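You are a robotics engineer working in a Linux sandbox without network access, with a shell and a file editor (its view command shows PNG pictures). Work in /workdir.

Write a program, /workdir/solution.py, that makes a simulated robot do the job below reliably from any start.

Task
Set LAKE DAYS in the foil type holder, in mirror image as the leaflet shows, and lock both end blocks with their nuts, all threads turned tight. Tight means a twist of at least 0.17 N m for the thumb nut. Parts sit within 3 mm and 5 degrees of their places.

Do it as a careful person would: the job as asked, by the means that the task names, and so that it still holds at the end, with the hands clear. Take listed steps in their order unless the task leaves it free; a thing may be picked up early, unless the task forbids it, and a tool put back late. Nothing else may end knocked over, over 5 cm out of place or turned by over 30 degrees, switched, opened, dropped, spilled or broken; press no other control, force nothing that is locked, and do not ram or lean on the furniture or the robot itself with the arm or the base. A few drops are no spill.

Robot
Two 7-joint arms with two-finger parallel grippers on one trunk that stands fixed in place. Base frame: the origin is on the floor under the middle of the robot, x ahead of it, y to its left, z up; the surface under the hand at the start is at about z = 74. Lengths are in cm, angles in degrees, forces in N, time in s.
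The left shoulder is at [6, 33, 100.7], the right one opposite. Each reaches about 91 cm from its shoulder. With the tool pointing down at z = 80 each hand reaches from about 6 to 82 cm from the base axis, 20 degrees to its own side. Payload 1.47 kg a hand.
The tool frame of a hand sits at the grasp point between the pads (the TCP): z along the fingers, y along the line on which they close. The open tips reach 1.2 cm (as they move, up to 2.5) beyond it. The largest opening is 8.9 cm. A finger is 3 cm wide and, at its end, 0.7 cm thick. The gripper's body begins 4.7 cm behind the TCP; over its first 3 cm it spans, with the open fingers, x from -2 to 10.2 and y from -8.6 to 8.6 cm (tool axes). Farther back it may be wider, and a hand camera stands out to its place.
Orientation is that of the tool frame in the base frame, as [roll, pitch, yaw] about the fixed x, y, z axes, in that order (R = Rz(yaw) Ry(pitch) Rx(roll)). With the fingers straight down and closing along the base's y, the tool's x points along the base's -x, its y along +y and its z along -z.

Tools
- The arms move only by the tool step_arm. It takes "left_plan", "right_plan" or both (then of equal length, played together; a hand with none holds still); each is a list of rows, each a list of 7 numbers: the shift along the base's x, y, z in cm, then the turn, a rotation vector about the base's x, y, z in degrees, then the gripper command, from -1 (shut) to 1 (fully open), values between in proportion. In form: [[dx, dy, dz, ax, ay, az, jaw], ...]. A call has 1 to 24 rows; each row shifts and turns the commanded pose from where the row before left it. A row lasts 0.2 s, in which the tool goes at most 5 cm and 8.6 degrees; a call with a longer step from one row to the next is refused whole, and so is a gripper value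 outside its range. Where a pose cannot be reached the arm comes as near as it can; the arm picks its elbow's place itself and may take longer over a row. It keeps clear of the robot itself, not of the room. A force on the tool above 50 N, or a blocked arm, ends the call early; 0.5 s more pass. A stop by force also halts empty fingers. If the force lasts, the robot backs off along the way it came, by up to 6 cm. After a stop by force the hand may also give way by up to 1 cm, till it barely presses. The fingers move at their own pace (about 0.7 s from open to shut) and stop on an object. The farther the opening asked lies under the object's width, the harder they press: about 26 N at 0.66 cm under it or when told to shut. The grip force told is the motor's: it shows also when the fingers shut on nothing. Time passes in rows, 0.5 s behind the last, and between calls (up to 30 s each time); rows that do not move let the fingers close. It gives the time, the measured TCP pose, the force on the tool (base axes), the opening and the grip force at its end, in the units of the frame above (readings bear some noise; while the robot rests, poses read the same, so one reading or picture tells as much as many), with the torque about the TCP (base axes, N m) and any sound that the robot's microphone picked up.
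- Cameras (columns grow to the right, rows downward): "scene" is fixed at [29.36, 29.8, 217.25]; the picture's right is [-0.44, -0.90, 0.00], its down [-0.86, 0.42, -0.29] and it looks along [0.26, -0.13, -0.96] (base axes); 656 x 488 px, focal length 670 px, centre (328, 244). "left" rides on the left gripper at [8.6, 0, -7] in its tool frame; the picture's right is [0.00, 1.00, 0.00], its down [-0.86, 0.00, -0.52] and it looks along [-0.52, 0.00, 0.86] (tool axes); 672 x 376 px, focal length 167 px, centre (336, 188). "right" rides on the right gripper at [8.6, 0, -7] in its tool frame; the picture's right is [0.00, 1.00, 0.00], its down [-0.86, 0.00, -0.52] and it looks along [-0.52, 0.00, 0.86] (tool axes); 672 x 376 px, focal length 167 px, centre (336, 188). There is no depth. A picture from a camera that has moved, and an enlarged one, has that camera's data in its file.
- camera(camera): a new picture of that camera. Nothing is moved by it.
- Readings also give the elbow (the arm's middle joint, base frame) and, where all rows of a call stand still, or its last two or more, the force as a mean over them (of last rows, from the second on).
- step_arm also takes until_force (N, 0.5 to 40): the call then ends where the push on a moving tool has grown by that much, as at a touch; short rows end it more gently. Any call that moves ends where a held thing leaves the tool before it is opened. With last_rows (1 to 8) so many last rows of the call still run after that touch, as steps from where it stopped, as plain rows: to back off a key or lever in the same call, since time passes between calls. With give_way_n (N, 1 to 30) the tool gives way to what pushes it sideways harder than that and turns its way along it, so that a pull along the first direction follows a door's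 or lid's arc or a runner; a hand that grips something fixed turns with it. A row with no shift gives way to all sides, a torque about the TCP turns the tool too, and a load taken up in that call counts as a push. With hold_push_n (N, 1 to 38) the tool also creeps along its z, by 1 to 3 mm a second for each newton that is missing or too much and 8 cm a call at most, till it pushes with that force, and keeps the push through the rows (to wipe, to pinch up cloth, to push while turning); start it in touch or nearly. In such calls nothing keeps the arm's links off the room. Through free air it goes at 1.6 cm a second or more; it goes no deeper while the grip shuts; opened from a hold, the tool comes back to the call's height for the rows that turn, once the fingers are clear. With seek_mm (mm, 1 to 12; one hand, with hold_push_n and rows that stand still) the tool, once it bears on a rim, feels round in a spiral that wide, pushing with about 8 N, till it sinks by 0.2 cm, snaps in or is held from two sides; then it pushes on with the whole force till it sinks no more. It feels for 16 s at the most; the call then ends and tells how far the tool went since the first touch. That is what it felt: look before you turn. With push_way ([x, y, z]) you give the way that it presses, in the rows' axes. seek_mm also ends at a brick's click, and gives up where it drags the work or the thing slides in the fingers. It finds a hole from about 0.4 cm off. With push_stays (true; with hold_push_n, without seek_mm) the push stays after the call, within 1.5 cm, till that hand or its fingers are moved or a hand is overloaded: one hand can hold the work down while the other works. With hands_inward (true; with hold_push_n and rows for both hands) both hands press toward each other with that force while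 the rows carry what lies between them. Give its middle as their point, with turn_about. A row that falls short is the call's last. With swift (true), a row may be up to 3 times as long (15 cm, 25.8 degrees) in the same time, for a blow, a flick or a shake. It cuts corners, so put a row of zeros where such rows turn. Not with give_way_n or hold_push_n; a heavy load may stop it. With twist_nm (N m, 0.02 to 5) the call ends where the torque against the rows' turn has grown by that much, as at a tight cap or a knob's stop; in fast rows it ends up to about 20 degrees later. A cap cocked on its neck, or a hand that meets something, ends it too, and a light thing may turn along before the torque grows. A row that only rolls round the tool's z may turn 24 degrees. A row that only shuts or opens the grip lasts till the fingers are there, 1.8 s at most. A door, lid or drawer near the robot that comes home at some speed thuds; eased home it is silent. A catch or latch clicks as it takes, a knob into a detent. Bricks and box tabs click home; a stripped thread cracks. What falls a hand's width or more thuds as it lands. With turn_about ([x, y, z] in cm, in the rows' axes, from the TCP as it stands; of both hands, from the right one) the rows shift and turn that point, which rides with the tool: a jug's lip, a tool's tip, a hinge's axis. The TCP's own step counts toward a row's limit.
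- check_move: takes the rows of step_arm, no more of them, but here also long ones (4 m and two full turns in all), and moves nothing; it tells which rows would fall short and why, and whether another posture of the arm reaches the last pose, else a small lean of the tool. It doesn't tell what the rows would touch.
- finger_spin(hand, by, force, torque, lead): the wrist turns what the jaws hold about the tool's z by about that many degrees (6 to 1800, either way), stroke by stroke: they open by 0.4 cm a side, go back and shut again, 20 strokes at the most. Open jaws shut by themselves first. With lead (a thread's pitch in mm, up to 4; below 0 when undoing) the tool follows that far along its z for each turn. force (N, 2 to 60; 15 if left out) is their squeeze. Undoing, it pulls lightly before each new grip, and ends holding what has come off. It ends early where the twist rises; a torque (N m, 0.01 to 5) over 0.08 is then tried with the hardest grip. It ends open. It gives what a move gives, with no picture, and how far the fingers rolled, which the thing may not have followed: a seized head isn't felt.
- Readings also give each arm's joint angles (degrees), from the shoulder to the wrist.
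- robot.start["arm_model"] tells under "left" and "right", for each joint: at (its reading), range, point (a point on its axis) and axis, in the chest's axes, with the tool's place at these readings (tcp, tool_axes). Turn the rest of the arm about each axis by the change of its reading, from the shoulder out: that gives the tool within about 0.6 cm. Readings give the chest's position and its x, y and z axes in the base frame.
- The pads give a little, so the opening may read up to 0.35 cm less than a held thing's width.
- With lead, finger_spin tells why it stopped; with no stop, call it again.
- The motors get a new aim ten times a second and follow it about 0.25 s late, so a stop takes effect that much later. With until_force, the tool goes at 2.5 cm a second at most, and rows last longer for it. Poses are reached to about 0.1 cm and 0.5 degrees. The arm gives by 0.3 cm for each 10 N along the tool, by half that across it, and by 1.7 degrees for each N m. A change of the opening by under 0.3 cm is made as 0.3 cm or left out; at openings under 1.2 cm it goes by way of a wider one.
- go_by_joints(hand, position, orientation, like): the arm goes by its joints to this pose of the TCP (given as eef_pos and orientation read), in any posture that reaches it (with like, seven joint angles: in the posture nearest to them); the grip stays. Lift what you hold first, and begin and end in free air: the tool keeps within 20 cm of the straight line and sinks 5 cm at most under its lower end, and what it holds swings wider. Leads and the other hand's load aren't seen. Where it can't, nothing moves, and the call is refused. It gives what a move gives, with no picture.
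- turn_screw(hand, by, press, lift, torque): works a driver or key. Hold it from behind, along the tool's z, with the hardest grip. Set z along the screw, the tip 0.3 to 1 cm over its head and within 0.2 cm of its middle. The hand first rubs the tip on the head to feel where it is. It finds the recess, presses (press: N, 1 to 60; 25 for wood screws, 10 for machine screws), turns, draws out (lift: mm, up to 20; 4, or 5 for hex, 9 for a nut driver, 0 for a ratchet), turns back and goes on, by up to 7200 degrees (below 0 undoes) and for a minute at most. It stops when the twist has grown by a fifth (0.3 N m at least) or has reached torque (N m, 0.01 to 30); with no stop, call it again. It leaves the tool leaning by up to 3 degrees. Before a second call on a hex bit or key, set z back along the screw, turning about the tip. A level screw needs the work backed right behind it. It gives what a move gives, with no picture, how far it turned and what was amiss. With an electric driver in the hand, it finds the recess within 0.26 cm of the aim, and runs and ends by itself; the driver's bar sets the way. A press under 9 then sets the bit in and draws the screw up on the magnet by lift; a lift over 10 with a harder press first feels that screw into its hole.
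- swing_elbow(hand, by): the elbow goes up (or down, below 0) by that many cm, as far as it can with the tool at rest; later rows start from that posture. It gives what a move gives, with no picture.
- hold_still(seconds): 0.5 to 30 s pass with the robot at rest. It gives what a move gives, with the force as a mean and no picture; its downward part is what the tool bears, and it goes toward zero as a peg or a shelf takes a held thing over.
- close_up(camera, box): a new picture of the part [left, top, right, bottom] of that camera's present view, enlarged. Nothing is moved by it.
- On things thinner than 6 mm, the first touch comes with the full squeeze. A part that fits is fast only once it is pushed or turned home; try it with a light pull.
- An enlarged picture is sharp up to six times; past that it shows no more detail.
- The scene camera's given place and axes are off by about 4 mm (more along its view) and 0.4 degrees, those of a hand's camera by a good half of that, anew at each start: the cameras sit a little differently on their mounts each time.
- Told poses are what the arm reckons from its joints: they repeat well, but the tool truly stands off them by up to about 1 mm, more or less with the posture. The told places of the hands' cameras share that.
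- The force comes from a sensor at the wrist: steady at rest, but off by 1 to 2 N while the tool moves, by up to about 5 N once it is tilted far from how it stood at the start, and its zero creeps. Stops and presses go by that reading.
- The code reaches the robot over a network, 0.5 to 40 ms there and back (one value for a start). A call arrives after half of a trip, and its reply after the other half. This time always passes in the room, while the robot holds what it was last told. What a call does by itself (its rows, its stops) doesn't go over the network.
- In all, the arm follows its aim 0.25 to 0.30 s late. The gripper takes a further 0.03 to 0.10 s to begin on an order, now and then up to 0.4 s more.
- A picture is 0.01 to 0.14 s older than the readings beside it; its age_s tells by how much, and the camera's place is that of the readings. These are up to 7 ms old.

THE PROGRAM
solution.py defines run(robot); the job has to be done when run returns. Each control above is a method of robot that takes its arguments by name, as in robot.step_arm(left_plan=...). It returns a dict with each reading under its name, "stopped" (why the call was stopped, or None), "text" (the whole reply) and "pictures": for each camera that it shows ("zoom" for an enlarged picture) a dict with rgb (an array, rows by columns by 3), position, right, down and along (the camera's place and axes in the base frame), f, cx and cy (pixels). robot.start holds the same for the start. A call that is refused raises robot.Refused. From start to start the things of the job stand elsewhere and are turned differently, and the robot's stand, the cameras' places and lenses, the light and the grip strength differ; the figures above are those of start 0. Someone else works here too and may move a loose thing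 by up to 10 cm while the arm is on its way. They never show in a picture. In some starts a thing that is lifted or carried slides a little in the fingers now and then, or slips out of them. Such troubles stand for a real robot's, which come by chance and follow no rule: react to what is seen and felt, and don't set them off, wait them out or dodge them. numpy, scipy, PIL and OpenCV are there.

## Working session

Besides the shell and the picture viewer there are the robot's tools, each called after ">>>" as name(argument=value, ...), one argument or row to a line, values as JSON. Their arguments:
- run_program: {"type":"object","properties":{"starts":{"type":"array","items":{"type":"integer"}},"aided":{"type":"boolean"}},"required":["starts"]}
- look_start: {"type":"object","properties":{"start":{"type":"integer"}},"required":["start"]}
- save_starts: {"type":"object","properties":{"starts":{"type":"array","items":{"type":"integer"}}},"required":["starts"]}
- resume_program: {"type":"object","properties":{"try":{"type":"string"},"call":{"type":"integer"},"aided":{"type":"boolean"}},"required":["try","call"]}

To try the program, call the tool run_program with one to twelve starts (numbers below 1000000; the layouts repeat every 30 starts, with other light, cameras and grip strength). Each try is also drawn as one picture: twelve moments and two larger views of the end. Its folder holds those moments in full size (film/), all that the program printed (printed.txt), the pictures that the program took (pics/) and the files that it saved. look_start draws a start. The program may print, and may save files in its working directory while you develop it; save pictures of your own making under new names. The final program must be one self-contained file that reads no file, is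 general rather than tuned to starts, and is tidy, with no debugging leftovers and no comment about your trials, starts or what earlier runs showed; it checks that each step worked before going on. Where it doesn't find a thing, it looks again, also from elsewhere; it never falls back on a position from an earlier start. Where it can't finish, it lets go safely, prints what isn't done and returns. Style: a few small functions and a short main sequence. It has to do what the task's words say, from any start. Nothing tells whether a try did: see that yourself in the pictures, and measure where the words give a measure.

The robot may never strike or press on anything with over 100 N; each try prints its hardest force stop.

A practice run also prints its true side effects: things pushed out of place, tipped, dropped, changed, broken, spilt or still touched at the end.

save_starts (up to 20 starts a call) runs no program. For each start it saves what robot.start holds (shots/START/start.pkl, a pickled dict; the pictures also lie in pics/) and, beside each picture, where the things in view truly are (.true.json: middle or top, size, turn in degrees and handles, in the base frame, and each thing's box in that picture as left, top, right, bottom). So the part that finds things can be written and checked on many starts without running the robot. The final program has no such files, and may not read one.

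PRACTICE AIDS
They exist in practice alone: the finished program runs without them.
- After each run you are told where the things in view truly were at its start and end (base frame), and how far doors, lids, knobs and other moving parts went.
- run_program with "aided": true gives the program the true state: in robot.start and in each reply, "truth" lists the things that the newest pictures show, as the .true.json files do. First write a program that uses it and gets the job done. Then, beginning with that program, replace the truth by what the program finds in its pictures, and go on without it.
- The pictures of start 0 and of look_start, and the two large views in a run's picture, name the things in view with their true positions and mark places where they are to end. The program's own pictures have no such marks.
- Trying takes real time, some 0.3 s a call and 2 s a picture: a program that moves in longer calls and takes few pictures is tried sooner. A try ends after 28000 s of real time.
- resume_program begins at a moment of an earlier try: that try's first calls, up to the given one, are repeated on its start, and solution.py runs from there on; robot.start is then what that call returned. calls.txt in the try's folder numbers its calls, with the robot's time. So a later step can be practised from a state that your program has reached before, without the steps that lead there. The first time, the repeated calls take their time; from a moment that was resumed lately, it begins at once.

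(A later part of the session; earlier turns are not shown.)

```bash
cd /workdir && ls && ls src && wc src/* && cat mk.sh
```

```text
ba.py
core.py
lib0.py
mk.sh
pics
rect.py
runs
shots
solution.py
src
start0
t1.py
t2.py
t3.py
tab.py
tmp
tools.py
a_base.py
b_arm.py
c_cam.py
  184   858  6734 src/a_base.py
  169  1005  8213 src/b_arm.py
  206  1247 10150 src/c_cam.py
  559  3110 25097 total
#!/bin/bash
# usage: mk.sh [test main]  -> solution.py
cd /workdir; cat src/[a-y]_*.py ${1:-src/z_main.py} > solution.py
cat src/[a-y]_*.py > core.py
```

```bash
cd /workdir && cat src/a_base.py src/b_arm.py
```

```text
"""Set LAKE DAYS in the foil type holder and lock both end blocks with their nuts.

Lengths are in cm and angles in degrees; poses are 4x4 matrices in the robot's base frame.
The holder's frame has its origin in the middle of the plate's top, x along the row to the
robot's right, y toward the handle and z up. A type that is set has the same axes.
"""
from dataclasses import dataclass, field
from functools import lru_cache
from itertools import product

import cv2
import numpy as np
from scipy.optimize import least_squares
from scipy.spatial.transform import Rotation

# ---------------------------------------------------------------- the things of the job

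SIZES = {
    'L': (1.6, 2.4, 2.4), 'A': (2.2, 2.4, 2.4), 'K': (2.0, 2.4, 2.4), 'E': (1.8, 2.4, 2.4),
    'D': (2.2, 2.4, 2.4), 'Y': (2.4, 2.4, 2.4), 'S': (1.8, 2.4, 2.4), 'N': (2.4, 2.4, 2.4),
    'R': (2.0, 2.4, 2.4), 'F': (1.5, 2.4, 2.4), 'space': (1.2, 2.4, 2.0),
    'block': (5.0, 2.4, 1.0), 'nut': (2.4, 2.4, 1.3), 'unknown': (2.8, 2.8, 2.8),
}
ROW = ['L', 'A', 'K', 'E', 'space', 'D', 'A', 'Y', 'S']
PLATE = (14.12, 3.46)
STUD_X, STUD_TOP = 12.47, 2.1
HOLE_X = 1.05
TABLE_Z, MAT_Z, TRAY_Z = -2.8, -1.6, -1.2
NOMINAL_TABLE_Z = 74.0
# Boxes in the holder's frame, as x0, x1, y0, y1, top; later ones lie on earlier ones.
TABLE = (-59.5, 59.5, -38.5, 41.5, TABLE_Z)
MAT = (-43.0, 43.0, -11.2, 41.5, MAT_Z)
TRAYS = [(-37.6, -17.6, -8.7, 6.3, -0.8), (17.6, 37.6, -8.7, 6.3, -0.8)]
TRAY_FLOORS = [(x0 + .5, x1 - .5, y0 + .5, y1 - .5, TRAY_Z) for x0, x1, y0, y1, _ in TRAYS]
HOLDER = [(-14.15, 14.15, -3.5, 3.5, 0.0), (-9.9, 9.9, 1.25, 2.05, 0.8), (-9.9, 9.9, -2.05, -1.25, 0.8),
          (-0.35, 0.35, 3.5, 6.0, -0.3), (-1.1, 1.1, 5.8, 14.0, 0.5)]
STUDS = [(x - .3, x + .3, -.3, .3, STUD_TOP) for x in (-STUD_X, STUD_X)]
LEAFLET_HALF_WIDTH, LEAFLET_FOOT, LEAFLET_SLOPE = 21.5, 23.0, 1.6

# ---------------------------------------------------------------- geometry

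UP = np.array([0.0, 0.0, 1.0])


class Trouble(Exception):
    """A step could not be done."""


def frame(rotation=np.eye(3), origin=(0, 0, 0)):
    rotation, origin = np.asarray(rotation, float), np.asarray(origin, float)
    pose = np.zeros(np.broadcast_shapes(rotation.shape[:-2], origin.shape[:-1]) + (4, 4))
    pose[..., :3, :3], pose[..., :3, 3], pose[..., 3, 3] = rotation, origin, 1
    return pose


def shift(x=0.0, y=0.0, z=0.0):
    return frame(origin=np.stack(np.broadcast_arrays(x, y, z), -1))


def spin(rotvec):
    rotvec = np.asarray(rotvec, float)
    matrices = Rotation.from_rotvec(rotvec.reshape(-1, 3), degrees=True).as_matrix()
    return frame(matrices.reshape(rotvec.shape[:-1] + (3, 3)))


def turn(axis, degrees):
    return spin(np.multiply.outer(degrees, np.eye(3)['xyz'.index(axis)]))


def moved(pose, by):
    return frame(origin=by) @ pose


def apply(pose, points):
    return points @ np.swapaxes(pose[..., :3, :3], -1, -2) + pose[..., None, :3, 3]


def inv(pose):
    return np.linalg.inv(pose)


def unit(vectors):
    return vectors / np.maximum(np.linalg.norm(vectors, axis=-1, keepdims=True), 1e-9)


def dot(a, b):
    return (a * b).sum(-1)


def rotvec_between(a, b):
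    """The turn from pose a to pose b, about the base's axes."""
    return Rotation.from_matrix(b[..., :3, :3] @ np.swapaxes(a[..., :3, :3], -1, -2)).as_rotvec(degrees=True)


def angle_between(a, b):
    trace = (a[..., :3, :3] * b[..., :3, :3]).sum((-1, -2))
    return np.degrees(np.arccos(np.clip((trace - 1) / 2, -1, 1)))


def distance(a, b):
    return np.linalg.norm(a[..., :3, 3] - b[..., :3, 3], axis=-1)


def tipped_to(direction):
    """The shortest turn that takes the vertical to this direction."""
    axis = np.cross(UP, direction)
    return spin(unit(axis) * np.degrees(np.arctan2(np.linalg.norm(axis, axis=-1), direction[..., 2]))[..., None])


def heading(pose):
    """The pose's turn about its own z, once that axis is set upright."""
    level = inv(tipped_to(pose[:3, 2])) @ pose
    return np.degrees(np.arctan2(level[1, 0], level[0, 0]))


def grid(*axes):
    return np.stack(np.meshgrid(*axes, indexing='ij'), -1).reshape(-1, len(axes))


def steps(limit, step):
    """Evenly spaced values from -limit to limit, with zero among them."""
    count = int(round(limit / step))
    return np.arange(-count, count + 1) * step


def corners(size):
    return grid(*[(-s / 2, s / 2) for s in size])


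@dataclass(eq=False)
class Piece:
    kind: str
    pose: np.ndarray
    score: float = 0.0
    is_set: bool = False

    @property
    def place(self):
        return self.pose[:3, 3]


class Bench:
    """The holder's pose, the furniture round it and the pieces known so far."""
    CELL, LOW, SHAPE = 0.1, np.array([-75.0, -60.0]), (1200, 1500)

    def __init__(self, holder):
        self.holder = holder
        self.pieces = []
        self.furniture = np.full(self.SHAPE, -30.0, np.float32)
        for x0, x1, y0, y1, top in [TABLE, MAT] + TRAYS + TRAY_FLOORS + HOLDER + STUDS:
            (c0, r0), (c1, r1) = self.cells(np.array([[x0, y0], [x1, y1]]))
            self.furniture[r0:r1 + 1, c0:c1 + 1] = top
        x, y = (np.arange(n) * self.CELL + low for n, low in zip(self.SHAPE[::-1], self.LOW))
        leaflet = np.minimum(MAT_Z + (y - LEAFLET_FOOT) * LEAFLET_SLOPE, 26.0)
        self.furniture[np.ix_(y > LEAFLET_FOOT, abs(x) < LEAFLET_HALF_WIDTH)] = leaflet[y > LEAFLET_FOOT, None]
        self.furniture[y > TABLE[3]] = 30.0

    def cells(self, local):
        cells = np.rint((local[..., :2] - self.LOW) / self.CELL).astype(np.int32)
        return np.clip(cells, 0, np.array(self.SHAPE[::-1], np.int32) - 1)

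    def local(self, points):
        return (points - self.holder[:3, 3]) @ self.holder[:3, :3]

    def world(self, points):
        return np.asarray(points, float) @ self.holder[:3, :3].T + self.holder[:3, 3]

    def height(self, points, relief=None):
        """The height of the surface under or over these points."""
        cells = self.cells(self.local(points))
        return (self.furniture if relief is None else relief)[cells[..., 1], cells[..., 0]] + self.holder[2, 3]

    def relief(self, without=None, margin=0.15):
        """A height map of the furniture and the pieces, widened by the margin."""
        relief = self.furniture.copy()
        for piece in self.pieces:
            if piece is not without:
                points = self.local(apply(piece.pose, corners(SIZES[piece.kind])))
                patch = cv2.fillConvexPoly(np.zeros(self.SHAPE, np.uint8), cv2.convexHull(self.cells(points)), 1) > 0
                relief[patch] = np.maximum(relief[patch], points[:, 2].max())
        size = 2 * int(round(margin / self.CELL)) + 1
        return cv2.dilate(relief, np.ones((size, size), np.uint8))


# ---------------------------------------------------------------- the arms

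FULL_GAP, FINGER_HALF_WIDTH, FINGER_THICKNESS = 8.88, 1.6, 0.685
UPPER_ARM, FOREARM, FOREARM_BEND, WRIST_OFFSET, WRIST_TO_TCP = 29.77, 35.12, 12.75, 7.6, 24.7
MAX_STRETCH = 64.3
TOOL_DOWN = turn('x', 180)


def tip_reach(gap):
    """How far the fingertips stand beyond the TCP at this opening."""
    return float(np.interp(gap, [0, 2.4, 4.0, 5.8, 7.4, FULL_GAP], [2.46, 2.51, 2.41, 2.14, 1.75, 1.25]))


def gripper_boxes(gap):
    """The fingers and the rest of the hand, as pairs of opposite corners in the tool's frame."""
    y, z = gap / 2, tip_reach(gap)
    finger = np.array([[(-FINGER_HALF_WIDTH, y, z - 4.1), (FINGER_HALF_WIDTH, y + FINGER_THICKNESS, z)],
                       [(-1.1, y + FINGER_THICKNESS, z - 4.1), (1.1, y + 1.3, z - 0.85)]])
    linkage = np.array([[(-1.2, y + 0.2, z - 7.2), (1.2, y + 2.8, z - 4.1)],
                        [(-1.0, y + 2.8, z - 9.0), (1.0, y + 5.1, z - 5.8)]])
    body = np.array([[(-2.3, -5.2, -8.0), (2.3, 5.2, -4.6)], [(-3.8, -6.2, -18.0), (3.8, 5.2, -8.0)],
                     [(-5.5, -2.8, -12.0), (-3.8, 2.8, -8.0)], [(-4.0, -4.0, -30.0), (4.0, 4.0, -18.0)]])
    mirror = np.array([1, -1, 1])
    return np.vstack([finger, finger * mirror]), np.vstack([linkage, linkage * mirror, body])


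def box_surface(low, high, spacing):
    low, high = np.minimum(low, high), np.maximum(low, high)
    points = grid(*[np.linspace(a, b, int(np.ceil((b - a) / spacing)) + 1) for a, b in zip(low, high)])
    return points[(np.isclose(points, low) | np.isclose(points, high)).any(1)]


@lru_cache(maxsize=None)
def gripper_points(gap):
    """Points on the fingers, and points on the rest of the hand with its camera."""
    fingers, rest = gripper_boxes(gap)
    camera = np.array([[(7.4, -1.4, -9.8), (10.2, 1.4, -6.5)], [(9.5, -1.4, -9.8), (10.9, 1.4, -8.0)]])
    near = np.vstack([box_surface(*box, 0.55) for box in fingers])
    far = np.vstack([box_surface(*box, 2.0) for box in np.vstack([rest, camera])])
    return near[near[:, 2] > tip_reach(gap) - 3.0], far[(far[:, 2] > -12.1) | (far[:, 2] < -29) | (abs(far[:, 0]) > 3.7)]


def gap_to_jaw(gap):
    return float(np.clip(2 * gap / FULL_GAP - 1, -1, 1))


def line(start, end, step=4.5, angle=8.0):
    """Poses on the straight way from start to end, without the start."""
    rotvec = rotvec_between(start, end)
    count = max(1, int(np.ceil(max(distance(start, end) / step, np.linalg.norm(rotvec) / angle))))
    part = np.arange(1, count + 1)[:, None] / count
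    poses = spin(part * rotvec) @ start
    poses[:, :3, 3] = start[:3, 3] + part * (end[:3, 3] - start[:3, 3])
    return list(poses)


def swing(start, end, extra):
    """Poses from start to end that blend the tool's lean and its roll, rolling by extra more."""
    leans = [rotvec_between(np.eye(4), tipped_to(-pose[:3, 2])) for pose in (start, end)]
    first, last = (heading(pose @ TOOL_DOWN) for pose in (start, end))
    roll = (last - first + 180) % 360 - 180 + extra
    count = int(np.ceil(max(distance(start, end) / 4.2, np.hypot(roll, np.linalg.norm(leans[1] - leans[0])) / 7.5, 1)))
    part = np.linspace(0, 1, count + 1)[:, None]
    poses = spin(leans[0] + part * (leans[1] - leans[0])) @ turn('z', first + part[:, 0] * roll) @ TOOL_DOWN
    poses[:, :3, 3] = start[:3, 3] + part * (end[:3, 3] - start[:3, 3])
    return poses


class Arm:
    """One arm: its commanded pose, its last readings and what it can reach."""

    def __init__(self, robot, side):
        self.robot, self.side = robot, side
        model = robot.start['arm_model'][side]
        self.shoulder = np.add(robot.start['chest position'], model['point'][0])
        self.roll_sign = np.sign(np.dot(model['axis'][6], model['tool_axes'][2]))
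        self.reading = robot.start
        self.aim = self.pose
        self.jaw = 1.0
        self.mount_error = np.eye(4)
        self.holder = None
        self.parked = False

    @property
    def pose(self):
        rotation = Rotation.from_euler('xyz', self.reading[self.side + '_orientation'], degrees=True)
        return frame(rotation.as_matrix(), self.reading[self.side + '_eef_pos'])

    @property
    def gap(self):
        return self.reading[self.side + '_finger_gap']

    @property
    def force(self):
        return np.array(self.reading[self.side + '_ft_force'])

    @property
    def roll(self):
        return self.roll_sign * self.reading[self.side + '_joint angles'][6]

    def play(self, poses, **options):
        """Lead the tool through these poses. Returns why it was stopped, or None."""
        self.parked = False
        for first in range(0, len(poses), 24):
            way = np.array([self.aim] + list(poses[first:first + 24]))
            rows = np.c_[np.diff(way[:, :3, 3], axis=0), rotvec_between(way[:-1], way[1:]), [self.jaw] * (len(way) - 1)]
            self.reading = self.robot.step_arm(**{self.side + '_plan': rows.tolist()}, **options)
            self.aim = self.pose if self.reading['stopped'] else way[-1]
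            if self.reading['stopped']:
                return self.reading['stopped']
        return None

    def set_gap(self, gap):
        self.jaw = gap_to_jaw(gap)
        self.play([self.aim])

    def rest(self, seconds=0.5):
        self.reading = self.robot.hold_still(seconds=seconds)

    def posture(self, poses):
        """With the elbow up: the wrist's place, the stretch, the wrist's bend and the last joint's angle."""
        along = poses[..., :3, 2]
        flange = poses[..., :3, 3] - WRIST_TO_TCP * along
        forearm = unit(flange - self.shoulder)
        for _ in range(4):
            outward = unit(forearm - dot(forearm, along)[..., None] * along)
            wrist = flange - WRIST_OFFSET * outward
            stretch = np.linalg.norm(wrist - self.shoulder, axis=-1)
            ahead = unit(wrist - self.shoulder)
            cosine = (FOREARM ** 2 + stretch ** 2 - UPPER_ARM ** 2) / (2 * FOREARM * stretch)
            droop = (np.arccos(np.clip(cosine, -1, 1)) + np.radians(FOREARM_BEND))[..., None]
            forearm = np.cos(droop) * ahead - np.sin(droop) * unit(UP - ahead[..., 2:] * ahead)
        bend = np.degrees(np.arccos(np.clip(dot(forearm, along), -1, 1)))
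        roll = np.degrees(np.arctan2(dot(np.cross(outward, poses[..., :3, 0]), along), dot(outward, poses[..., :3, 0])))
        return wrist, stretch, bend, roll

    def reaches(self, poses, spare=0.0):
        wrist, stretch, bend, roll = self.posture(poses)
        return ((stretch < MAX_STRETCH - spare) & (stretch > 24) & (bend > 25) & (bend < 150) & (abs(roll) < 160)
                & (wrist[..., 2] > NOMINAL_TABLE_Z + 12))

    def travel(self, bench, goal, gap=None, load=None, first=()):
        """Go through the first poses, then over everything on the bench to the goal, and come to rest."""
        start = first[-1] if len(first) else self.aim
        points = np.vstack(gripper_points(round(self.gap, 1)) + (() if load is None else (load,)))
        relief = np.maximum(bench.relief(margin=1.0), STUD_TOP + 0.3)

        def lifted(way):
            world = apply(way, points)
            return moved(way, np.maximum((bench.height(world, relief) + 1.2 - world[..., 2]).max(-1), 0)[:, None] * UP)

        def cost(way):
            roll = np.unwrap(self.posture(way)[3], period=360)
            roll += 360 * np.round((self.roll - roll[0]) / 360)
            return len(way) + 10 * np.maximum(abs(roll[1:]) - 172, 0).sum() + np.ptp(way[:, 2, 3])

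        ends = lifted(np.array([start, goal]))
        way = min((lifted(swing(*ends, extra)) for extra in (0, 360, -360)), key=cost)
        poses = list(first) + ([way[0]] if distance(start, way[0]) > 0.05 else []) + list(way[1:])
        rows = [pose for a, b in zip([self.aim] + poses, poses) for pose in line(a, b, 4.9, 8.5)]
        rows += line(rows[-1], goal, 2.0) + [goal]
        if gap is not None and not len(first):
            self.jaw = gap_to_jaw(gap)
        stopped = self.play(rows)
        if gap is not None and self.jaw != gap_to_jaw(gap):
            self.set_gap(gap)
        return not stopped and distance(self.pose, goal) < 0.6 and angle_between(self.pose, goal) < 3
```

```bash
cd /workdir && cat src/c_cam.py tools.py tab.py t2.py lib0.py
```

```text
# ---------------------------------------------------------------- pictures

CAMERA_MOUNT = frame(np.array([[0, 1, 0], [-0.8559, 0, -0.5172], [-0.5172, 0, 0.8559]]).T, (8.57, 0, -7.1))
HAND_F, HAND_SIZE = 167.1, np.array([672, 376])


def hidden_by_hand(points, gap):
    """Which of these points, given in the tool's frame, the hand hides from its own camera."""
    eye = CAMERA_MOUNT[:3, 3]
    rays = points - eye
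    rays = np.where(abs(rays) < 1e-6, 1e-6, rays)
    hidden = np.zeros(points.shape[:-1], bool)
    fingers, rest = gripper_boxes(gap)
    for box in np.vstack([fingers, rest[:5]]):
        a, b = ((corner - eye) / rays for corner in box)
        enter, leave = np.minimum(a, b).max(-1), np.maximum(a, b).min(-1)
        hidden |= (enter < leave) & (enter > 0) & (enter < 0.98)
    return hidden


def hand_pixels(points):
    """Where points in the tool's frame show in the hand camera's whole picture."""
    local = (points - CAMERA_MOUNT[:3, 3]) @ CAMERA_MOUNT[:3, :3]
    return HAND_F * local[..., :2] / np.maximum(local[..., 2:], 1e-3) + HAND_SIZE / 2


class View:
    """A picture with its camera's pose and, for a hand's camera, the hand's pose and opening."""

    def __init__(self, picture, mount_error=None, gap=None):
        told = frame(np.array([picture['right'], picture['down'], picture['along']]).T, picture['position'])
        self.tool = None if mount_error is None else told @ inv(CAMERA_MOUNT)
        self.camera = told if mount_error is None else told @ mount_error
        self.gap = gap
        self.f, self.centre = picture['f'], np.array([picture['cx'], picture['cy']]) - 0.5
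        self.image = cv2.GaussianBlur(picture['rgb'].astype(np.float32), (0, 0), 0.7)
        self.size = np.array(self.image.shape[1::-1])

    @property
    def eye(self):
        return self.camera[:3, 3]

    def project(self, points):
        local = (points - self.eye) @ self.camera[:3, :3]
        return self.f * local[..., :2] / np.maximum(local[..., 2:], 1e-3) + self.centre

    def pixel_size(self, point):
        return dot(point - self.eye, self.camera[:3, 2]) / self.f

    def frames(self, points):
        pixels = self.project(points)
        return ((pixels > 1) & (pixels < self.size - 2)).all(-1)

    def shows(self, points):
        shown = self.frames(points)
        if self.gap is not None:
            shown[shown] = ~hidden_by_hand((points[shown] - self.tool[:3, 3]) @ self.tool[:3, :3], self.gap)
        return shown

    def sample(self, pixels, image=None):
        """The picture's values at these pixel places."""
        image = self.image if image is None else image
        flat = pixels.reshape(-1, 2)
        padded = np.zeros((len(flat) // 1024 + 1, 1024, 2), np.float32)
        padded.reshape(-1, 2)[:len(flat)] = np.clip(flat, -1, 4000)
        values = cv2.remap(image, padded, None, cv2.INTER_LINEAR, borderMode=cv2.BORDER_REPLICATE)
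        return values.reshape((-1,) + image.shape[2:])[:len(flat)].reshape(pixels.shape[:-1] + image.shape[2:])


def take_tile(arm, middle, zoom):
    """An enlarged picture of the hand camera's view round this pixel."""
    half = HAND_SIZE / zoom / 2
    middle = np.clip(middle, half, HAND_SIZE - half)
    box = [int(round(v)) for v in (*(middle - half), *(middle + half))]
    return View(arm.robot.close_up(camera=arm.side, box=box)['pictures']['zoom'], arm.mount_error, arm.gap)


def take_view(arm, point, radius=3.0):
    """An enlarged picture from where the hand is that takes in this much round the point."""
    around = apply(inv(arm.pose), point + radius * np.vstack([np.eye(3), -np.eye(3)]) * (1, 1, 0.6))
    low, high = hand_pixels(around).min(0), hand_pixels(around).max(0)
    return take_tile(arm, (low + high) / 2, float(np.clip((HAND_SIZE / (high - low)).min(), 1.5, 6)))


@dataclass
class Outline:
    """Points on a thing's edges, in its own frame.

    Each has the edge's direction and the normals of the two faces that meet there. Where the sign is
    1 or -1, the picture gets brighter or darker across the edge in the direction given by across.
    """
    points: np.ndarray = field(default_factory=lambda: np.zeros((0, 3)))
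    along: np.ndarray = field(default_factory=lambda: np.zeros((0, 3)))
    across: np.ndarray = field(default_factory=lambda: np.zeros((0, 3)))
    faces: np.ndarray = field(default_factory=lambda: np.zeros((0, 2, 3)))
    sign: np.ndarray = field(default_factory=lambda: np.zeros(0))

    def add(self, start, end, faces=(UP, UP), sign=0, spacing=0.15):
        """Add a straight edge; across points to its right, seen from its first face."""
        start, end = np.asarray(start, float), np.asarray(end, float)
        count = max(1, int(round(np.linalg.norm(end - start) / spacing)))
        along = unit(end - start)
        self.points = np.vstack([self.points, start + (np.arange(count)[:, None] + 0.5) / count * (end - start)])
        self.along = np.vstack([self.along, [along] * count])
        self.across = np.vstack([self.across, [np.cross(along, faces[0])] * count])
        self.faces = np.vstack([self.faces, [faces] * count])
        self.sign = np.r_[self.sign, [sign] * count]

    def add_loop(self, points, **options):
        for start, end in zip(points, np.roll(points, -1, 0)):
            self.add(start, end, **options)


def edge_probes(view, outline, pose):
    """The outline's points that the view shows: their indices, pixels and normals in the picture."""
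    points = apply(pose, outline.points)
    facing = dot(outline.faces @ pose[:3, :3].T, unit(view.eye - points)[:, None]).max(1)
    index = np.flatnonzero((facing > np.where(outline.sign == 0, 0.05, 0.25)) & view.shows(points))
    pixels = view.project(points[index])
    along, across = (view.project(points[index] + 0.01 * way[index] @ pose[:3, :3].T) - pixels
                     for way in (outline.along, outline.across))
    normals = unit(along[:, ::-1] * (1, -1))
    return index, pixels, normals * np.where(dot(normals, across) < 0, -1, 1)[:, None]


def find_edges(view, outline, pose, radius):
    """Search across each shown edge point for the edge in the picture.

    Returns the indices, the places found, the normals and how clear each edge is, from 0 to 1.
    """
    index, pixels, normals = edge_probes(view, outline, pose)
    if not len(index):
        return index, pixels, normals, np.zeros(0)
    scale = view.pixel_size(apply(pose, outline.points[index]))
    reach = np.maximum(radius / scale, 1.5)
    offsets = steps(min(reach.max(), 40) + 2, 0.5)
    sideways = normals[:, None, None, ::-1] * (1, -1) * np.array([-1.5, 0, 1.5])[:, None]
    strips = pixels[:, None, None] + offsets[:, None, None] * normals[:, None, None] + sideways
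    profile = np.log(view.sample(strips).mean(2) + 25)
    slope, offsets = profile[:, 4:] - profile[:, :-4], offsets[2:-2]
    sign = outline.sign[index, None]
    contrast = np.where(sign == 0, np.linalg.norm(slope, axis=-1) / 1.7, sign * slope[..., :2].mean(-1)).clip(0)
    before, peak, after = contrast[:, :-2], contrast[:, 1:-1], contrast[:, 2:]
    clear = peak / (peak + np.where(sign == 0, 0.06, 0.2))
    nearness = offsets[1:-1] / reach[:, None]
    merit = clear * (peak >= before) * (peak > after) * np.exp(-nearness ** 2) * (abs(nearness) <= 1)
    best = (np.arange(len(index)), merit.argmax(1))
    found = offsets[1:-1][best[1]] + 0.25 * (before - after)[best] / np.minimum((before - 2 * peak + after)[best], -1e-6)
    return index, pixels + found.clip(-45, 45)[:, None] * normals, normals, np.where(merit[best] > 0, clear[best], 0)


def track(views, outline, pose, freedom, radii=(0.3, 0.2, 0.12, 0.07), axes=np.eye(4)):
    """Fit the outline to the views' edges, starting from this pose.

    freedom gives how far the pose may be off: three shifts and three turns along the given axes, 0 where fixed.
    """
    freedom = np.asarray(freedom, float)
    free = freedom > 0
    pivot = frame(axes[:3, :3], pose[:3, 3])

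    def posed(values):
        change = np.zeros(6)
        change[free] = values * freedom[free]
        return pivot @ frame(origin=change[:3]) @ spin(change[3:]) @ inv(pivot) @ pose

    def misses(values, matches):
        trial = posed(values)
        return np.concatenate([dot(view.project(apply(trial, outline.points[index])) - pixels, normals)
                               * view.pixel_size(apply(pose, outline.points[index]))
                               for view, (index, pixels, normals, _) in zip(views, matches)])

    values = np.zeros(free.sum())
    for radius in radii:
        matches = [find_edges(view, outline, posed(values), radius) for view in views]
        clear = np.concatenate([match[3] for match in matches]) ** 2
        miss = misses(values, matches)
        slopes = np.array([misses(values + 0.01 * way, matches) - miss for way in np.eye(len(values))]).T / 0.01
        step = np.zeros(len(values))
        for width in radius * np.array([1, 0.6, 0.4, 0.3, 0.3]):
            weight = clear / (1 + ((miss + slopes @ step) / width) ** 2) / EDGE_NOISE ** 2
            step = -np.linalg.solve(slopes.T * weight @ slopes + np.eye(len(values)), slopes.T * weight @ miss + values)
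        values = values + step
    return posed(values)


def support(views, outline, pose, radius=0.06):
    """How clearly the views show the outline at this pose, from 0 to 1."""
    clear = np.concatenate([find_edges(view, outline, pose, radius)[3] for view in views])
    return clear.sum() / max(len(clear), 20)


EDGE_NOISE = 0.06


def finger_outline(gap):
    """The fingers' outer edges and tips as their camera sees them, in the tool's frame."""
    outline = Outline()
    outer, tip = (gap / 2 + FINGER_THICKNESS if gap else 0.6), tip_reach(gap)
    for side in (1, -1):
        faces = (side * np.eye(3)[0], np.eye(3)[0])
        outline.add((FINGER_HALF_WIDTH, side * outer, tip - 0.6), (FINGER_HALF_WIDTH, side * outer, tip - 1.9), faces, -1, 0.05)
        outline.add((1.49, outer * side - 0.22 * side - 0.15, tip - 0.19), (1.49, outer * side - 0.22 * side + 0.15, tip - 0.19),
                    (UP, np.eye(3)[0]), 0, 0.015)
    return outline


from PIL import Image
import sys
def montage(files, cols, out, scale=1.0):
    ims=[Image.open(f).convert('RGB') if isinstance(f,str) else Image.fromarray(f) for f in files]
    w=max(i.width for i in ims); h=max(i.height for i in ims)
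    rows=(len(ims)+cols-1)//cols
    W=Image.new('RGB',(w*cols,h*rows))
    for i,im in enumerate(ims): W.paste(im,((i%cols)*w,(i//cols)*h))
    if scale!=1: W=W.resize((int(W.width*scale),int(W.height*scale)),Image.LANCZOS)
    W.save(out)
if __name__=='__main__':
    montage(sys.argv[3:],int(sys.argv[1]),'/workdir/tmp/m.png',float(sys.argv[2]))
import json,pickle
def truth(i):
    T={}
    for c in ('scene','left','right'):
        for t in json.load(open(f'/workdir/shots/{i}/pics/000_{c}.true.json'))['things']:
            T[(t['name'],tuple(t['centre']))]=t
    return list(T.values())
if __name__=='__main__':
  for i in range(30):
    d=pickle.load(open(f'shots/{i}/start.pkl','rb'))
    T=truth(i)
    print(i,len(T),'scene',d['pictures']['scene']['position'].round(0),round(d['pictures']['scene']['f']),'L',d['left_eef_pos'],'R',d['right_eef_pos'], 'chest',d['chest position'], d['pictures']['left']['f'], d['pictures']['right']['f'])
    print('   ','; '.join(f"{t['name'].replace('letter ','').replace(' type','').replace('word space','_').replace('end block','blk').replace('thumb ','')} {t['centre'][0]:.0f},{t['centre'][1]:.0f},{t['foot_top_z'][0]:.1f} y{t['yaw']:.0f}"+(f" TILT{t['tilt']}" if t['tilt'] else '') for t in T))
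import pickle,numpy as np,cv2
from tab import truth
from tools import montage
def origin(i):
    b=[t['centre'] for t in truth(i) if t['name']=='end block']
    return np.array([b[0][0]-12.5,(b[0][1]+b[1][1])/2-1.1,76.8])
def proj(p,X):
    A=np.array([p['right'],p['down'],p['along']]); d=(X-p['position'])@A.T
    return np.stack([p['cx']-.5+p['f']*d[...,0]/d[...,2],p['cy']-.5+p['f']*d[...,1]/d[...,2]],-1)
if __name__=='__main__':
  ims=[]
  for i,z in ((5,75.2),(10,74)):
    p=pickle.load(open(f'shots/{i}/start.pkl','rb'))['pictures']['scene']; O=origin(i); print(O)
    u,v=np.meshgrid(np.arange(1400)*.1,np.arange(900)*.1)
    X=np.stack([O[0]+45-v,O[1]+70-u,u*0+z],-1); uv=proj(p,X).astype(np.float32)
    im=cv2.remap(p['rgb'],uv[...,0],uv[...,1],cv2.INTER_CUBIC); im[::50,::4]=(0,255,0); im[::4,::50]=(0,255,0); im[450,::2]=255; im[::2,700]=255
    ims.append(im)
  montage(ims,1,'tmp/m.png')
  # leaflet corners
  from scipy.optimize import least_squares
  obs={1:[(423,31),(607,152),(512,262),(366,153)],2:[(1001-656,19),(1210-656,131),(1132-656,250),(960-656,149)],4:[(178,558-488),(254,649-488),(157,813-488),(42,687-488)],5:[(865-656,511-488),(1077-656,522-488),(1053-656,645-488),(885-656,636-488)],0:[(160,85),(355,6),(381,127),(213,198)]}
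  obs[4]=[obs[4][3],obs[4][0],obs[4][1],obs[4][2]]
  for k in range(4):
    f=lambda X:np.concatenate([proj(pickle.load(open(f'shots/{i}/start.pkl','rb'))['pictures']['scene'],X+origin(i))-obs[i][k] for i in obs])
    s=least_squares(f,[30,0,10]); print(s.x.round(1),abs(s.fun).max())
  print({tuple(origin(i).round(2)) for i in range(30)})
import numpy as np, time, pickle
from scipy.spatial.transform import Rotation as Rot
def pose(r,h):
    return np.array(r[h+'_eef_pos']), Rot.from_euler('xyz', r[h+'_orientation'], degrees=True).as_matrix()
def down(yaw, lean=0):
    """tool pointing down, tool x at azimuth yaw, leaned about tool y"""
    return Rot.from_euler('z',yaw,degrees=True).as_matrix()@np.diag([1.,-1,-1])@Rot.from_euler('y',lean,degrees=True).as_matrix()
class Bot:
    def __init__(s,robot):
        s.robot=robot; s.verbose=False; s.r=robot.start; s.jaw={'left':1,'right':1}
    def go(s,h,p,R=None,jaw=None,v=4.5,w=8.0,**kw):
        p0,R0=pose(s.r,h)
        if R is None: R=R0
        if jaw is not None: s.jaw[h]=jaw
        d=np.array(p,float)-p0; a=Rot.from_matrix(R@R0.T).as_rotvec(degrees=True)
        n=max(1,int(np.ceil(max(np.linalg.norm(d)/v,np.linalg.norm(a)/w))))
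        rows=[[*(d/n),*(a/n),s.jaw[h]]]*n
        rows=[[float(x) for x in r] for r in rows]
        for i in range(0,n,24):
            t=time.time()
            s.r=s.robot.step_arm(**{h+'_plan':rows[i:i+24]},**kw)
            if s.verbose: print(h[0],'t',s.r['clock'],s.r[h+'_eef_pos'],s.r[h+'_orientation'],'F',s.r[h+'_ft_force'],'gap',s.r[h+'_finger_gap'],s.r['stopped'])
            if s.r['stopped']: break
        return s.r
    def zoom(s,cam,p,z):
        pic=s.robot.camera(camera=cam)['pictures'][cam]
        d=np.array(p)-pic['position']; u=pic['cx']+pic['f']*d@pic['right']/(d@pic['along']); v=pic['cy']+pic['f']*d@pic['down']/(d@pic['along'])
        H,W=pic['rgb'].shape[:2]
        t=time.time()
        r=s.robot.close_up(camera=cam,box=[int(u-W/z/2),int(v-H/z/2),int(u+W/z/2),int(v+H/z/2)])
        print('zoom rt %.2f'%(time.time()-t),r['text'],r['pictures']['zoom']['f'],r['pictures']['zoom']['cx'],r['pictures']['zoom']['cy'],[int(u-W/z/2),int(v-H/z/2),int(u+W/z/2),int(v+H/z/2)])
        return r['pictures']['zoom']
    def view(s,h,target,az,elev,dist,lean=0,jaw=None):
        """camera at azimuth az / elevation from target; tool x points along az"""
        R=down(az,lean); t=np.array(target,float)
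        c=t+dist*np.array([np.cos(np.radians(az))*np.cos(np.radians(elev)),np.sin(np.radians(az))*np.cos(np.radians(elev)),np.sin(np.radians(elev))])
        return s.go(h,c-R@np.array([8.6,0,-7]),R,jaw)
    def z2(s,cam,p,z):
        P,R=pose(s.r,cam); c=P+R@np.array([8.6,0,-7]); d=R.T@(np.array(p)-c)
        al=np.array([-0.5168,0,0.8561]); dn=np.array([-0.8561,0,-0.5168])
        u=336+167.1*d[1]/(d@al); v=188+167.1*(d@dn)/(d@al); W,H=672,376
        u=np.clip(u,W/z/2,W-W/z/2); v=np.clip(v,H/z/2,H-H/z/2)
        r=s.robot.close_up(camera=cam,box=[int(u-W/z/2),int(v-H/z/2),int(u+W/z/2),int(v+H/z/2)])
        pic=r['pictures']['zoom']; pic=dict(pic,hand=cam,tcp=P,R=R,gap=s.r[cam+'_finger_gap'],target=np.array(p),joints=s.r[cam+'_joint angles'])
        s.pics=getattr(s,'pics',[])+[pic]
        return pic
    def save(s,name='pics.pkl'):
        pickle.dump(s.pics,open(name,'wb'))
```

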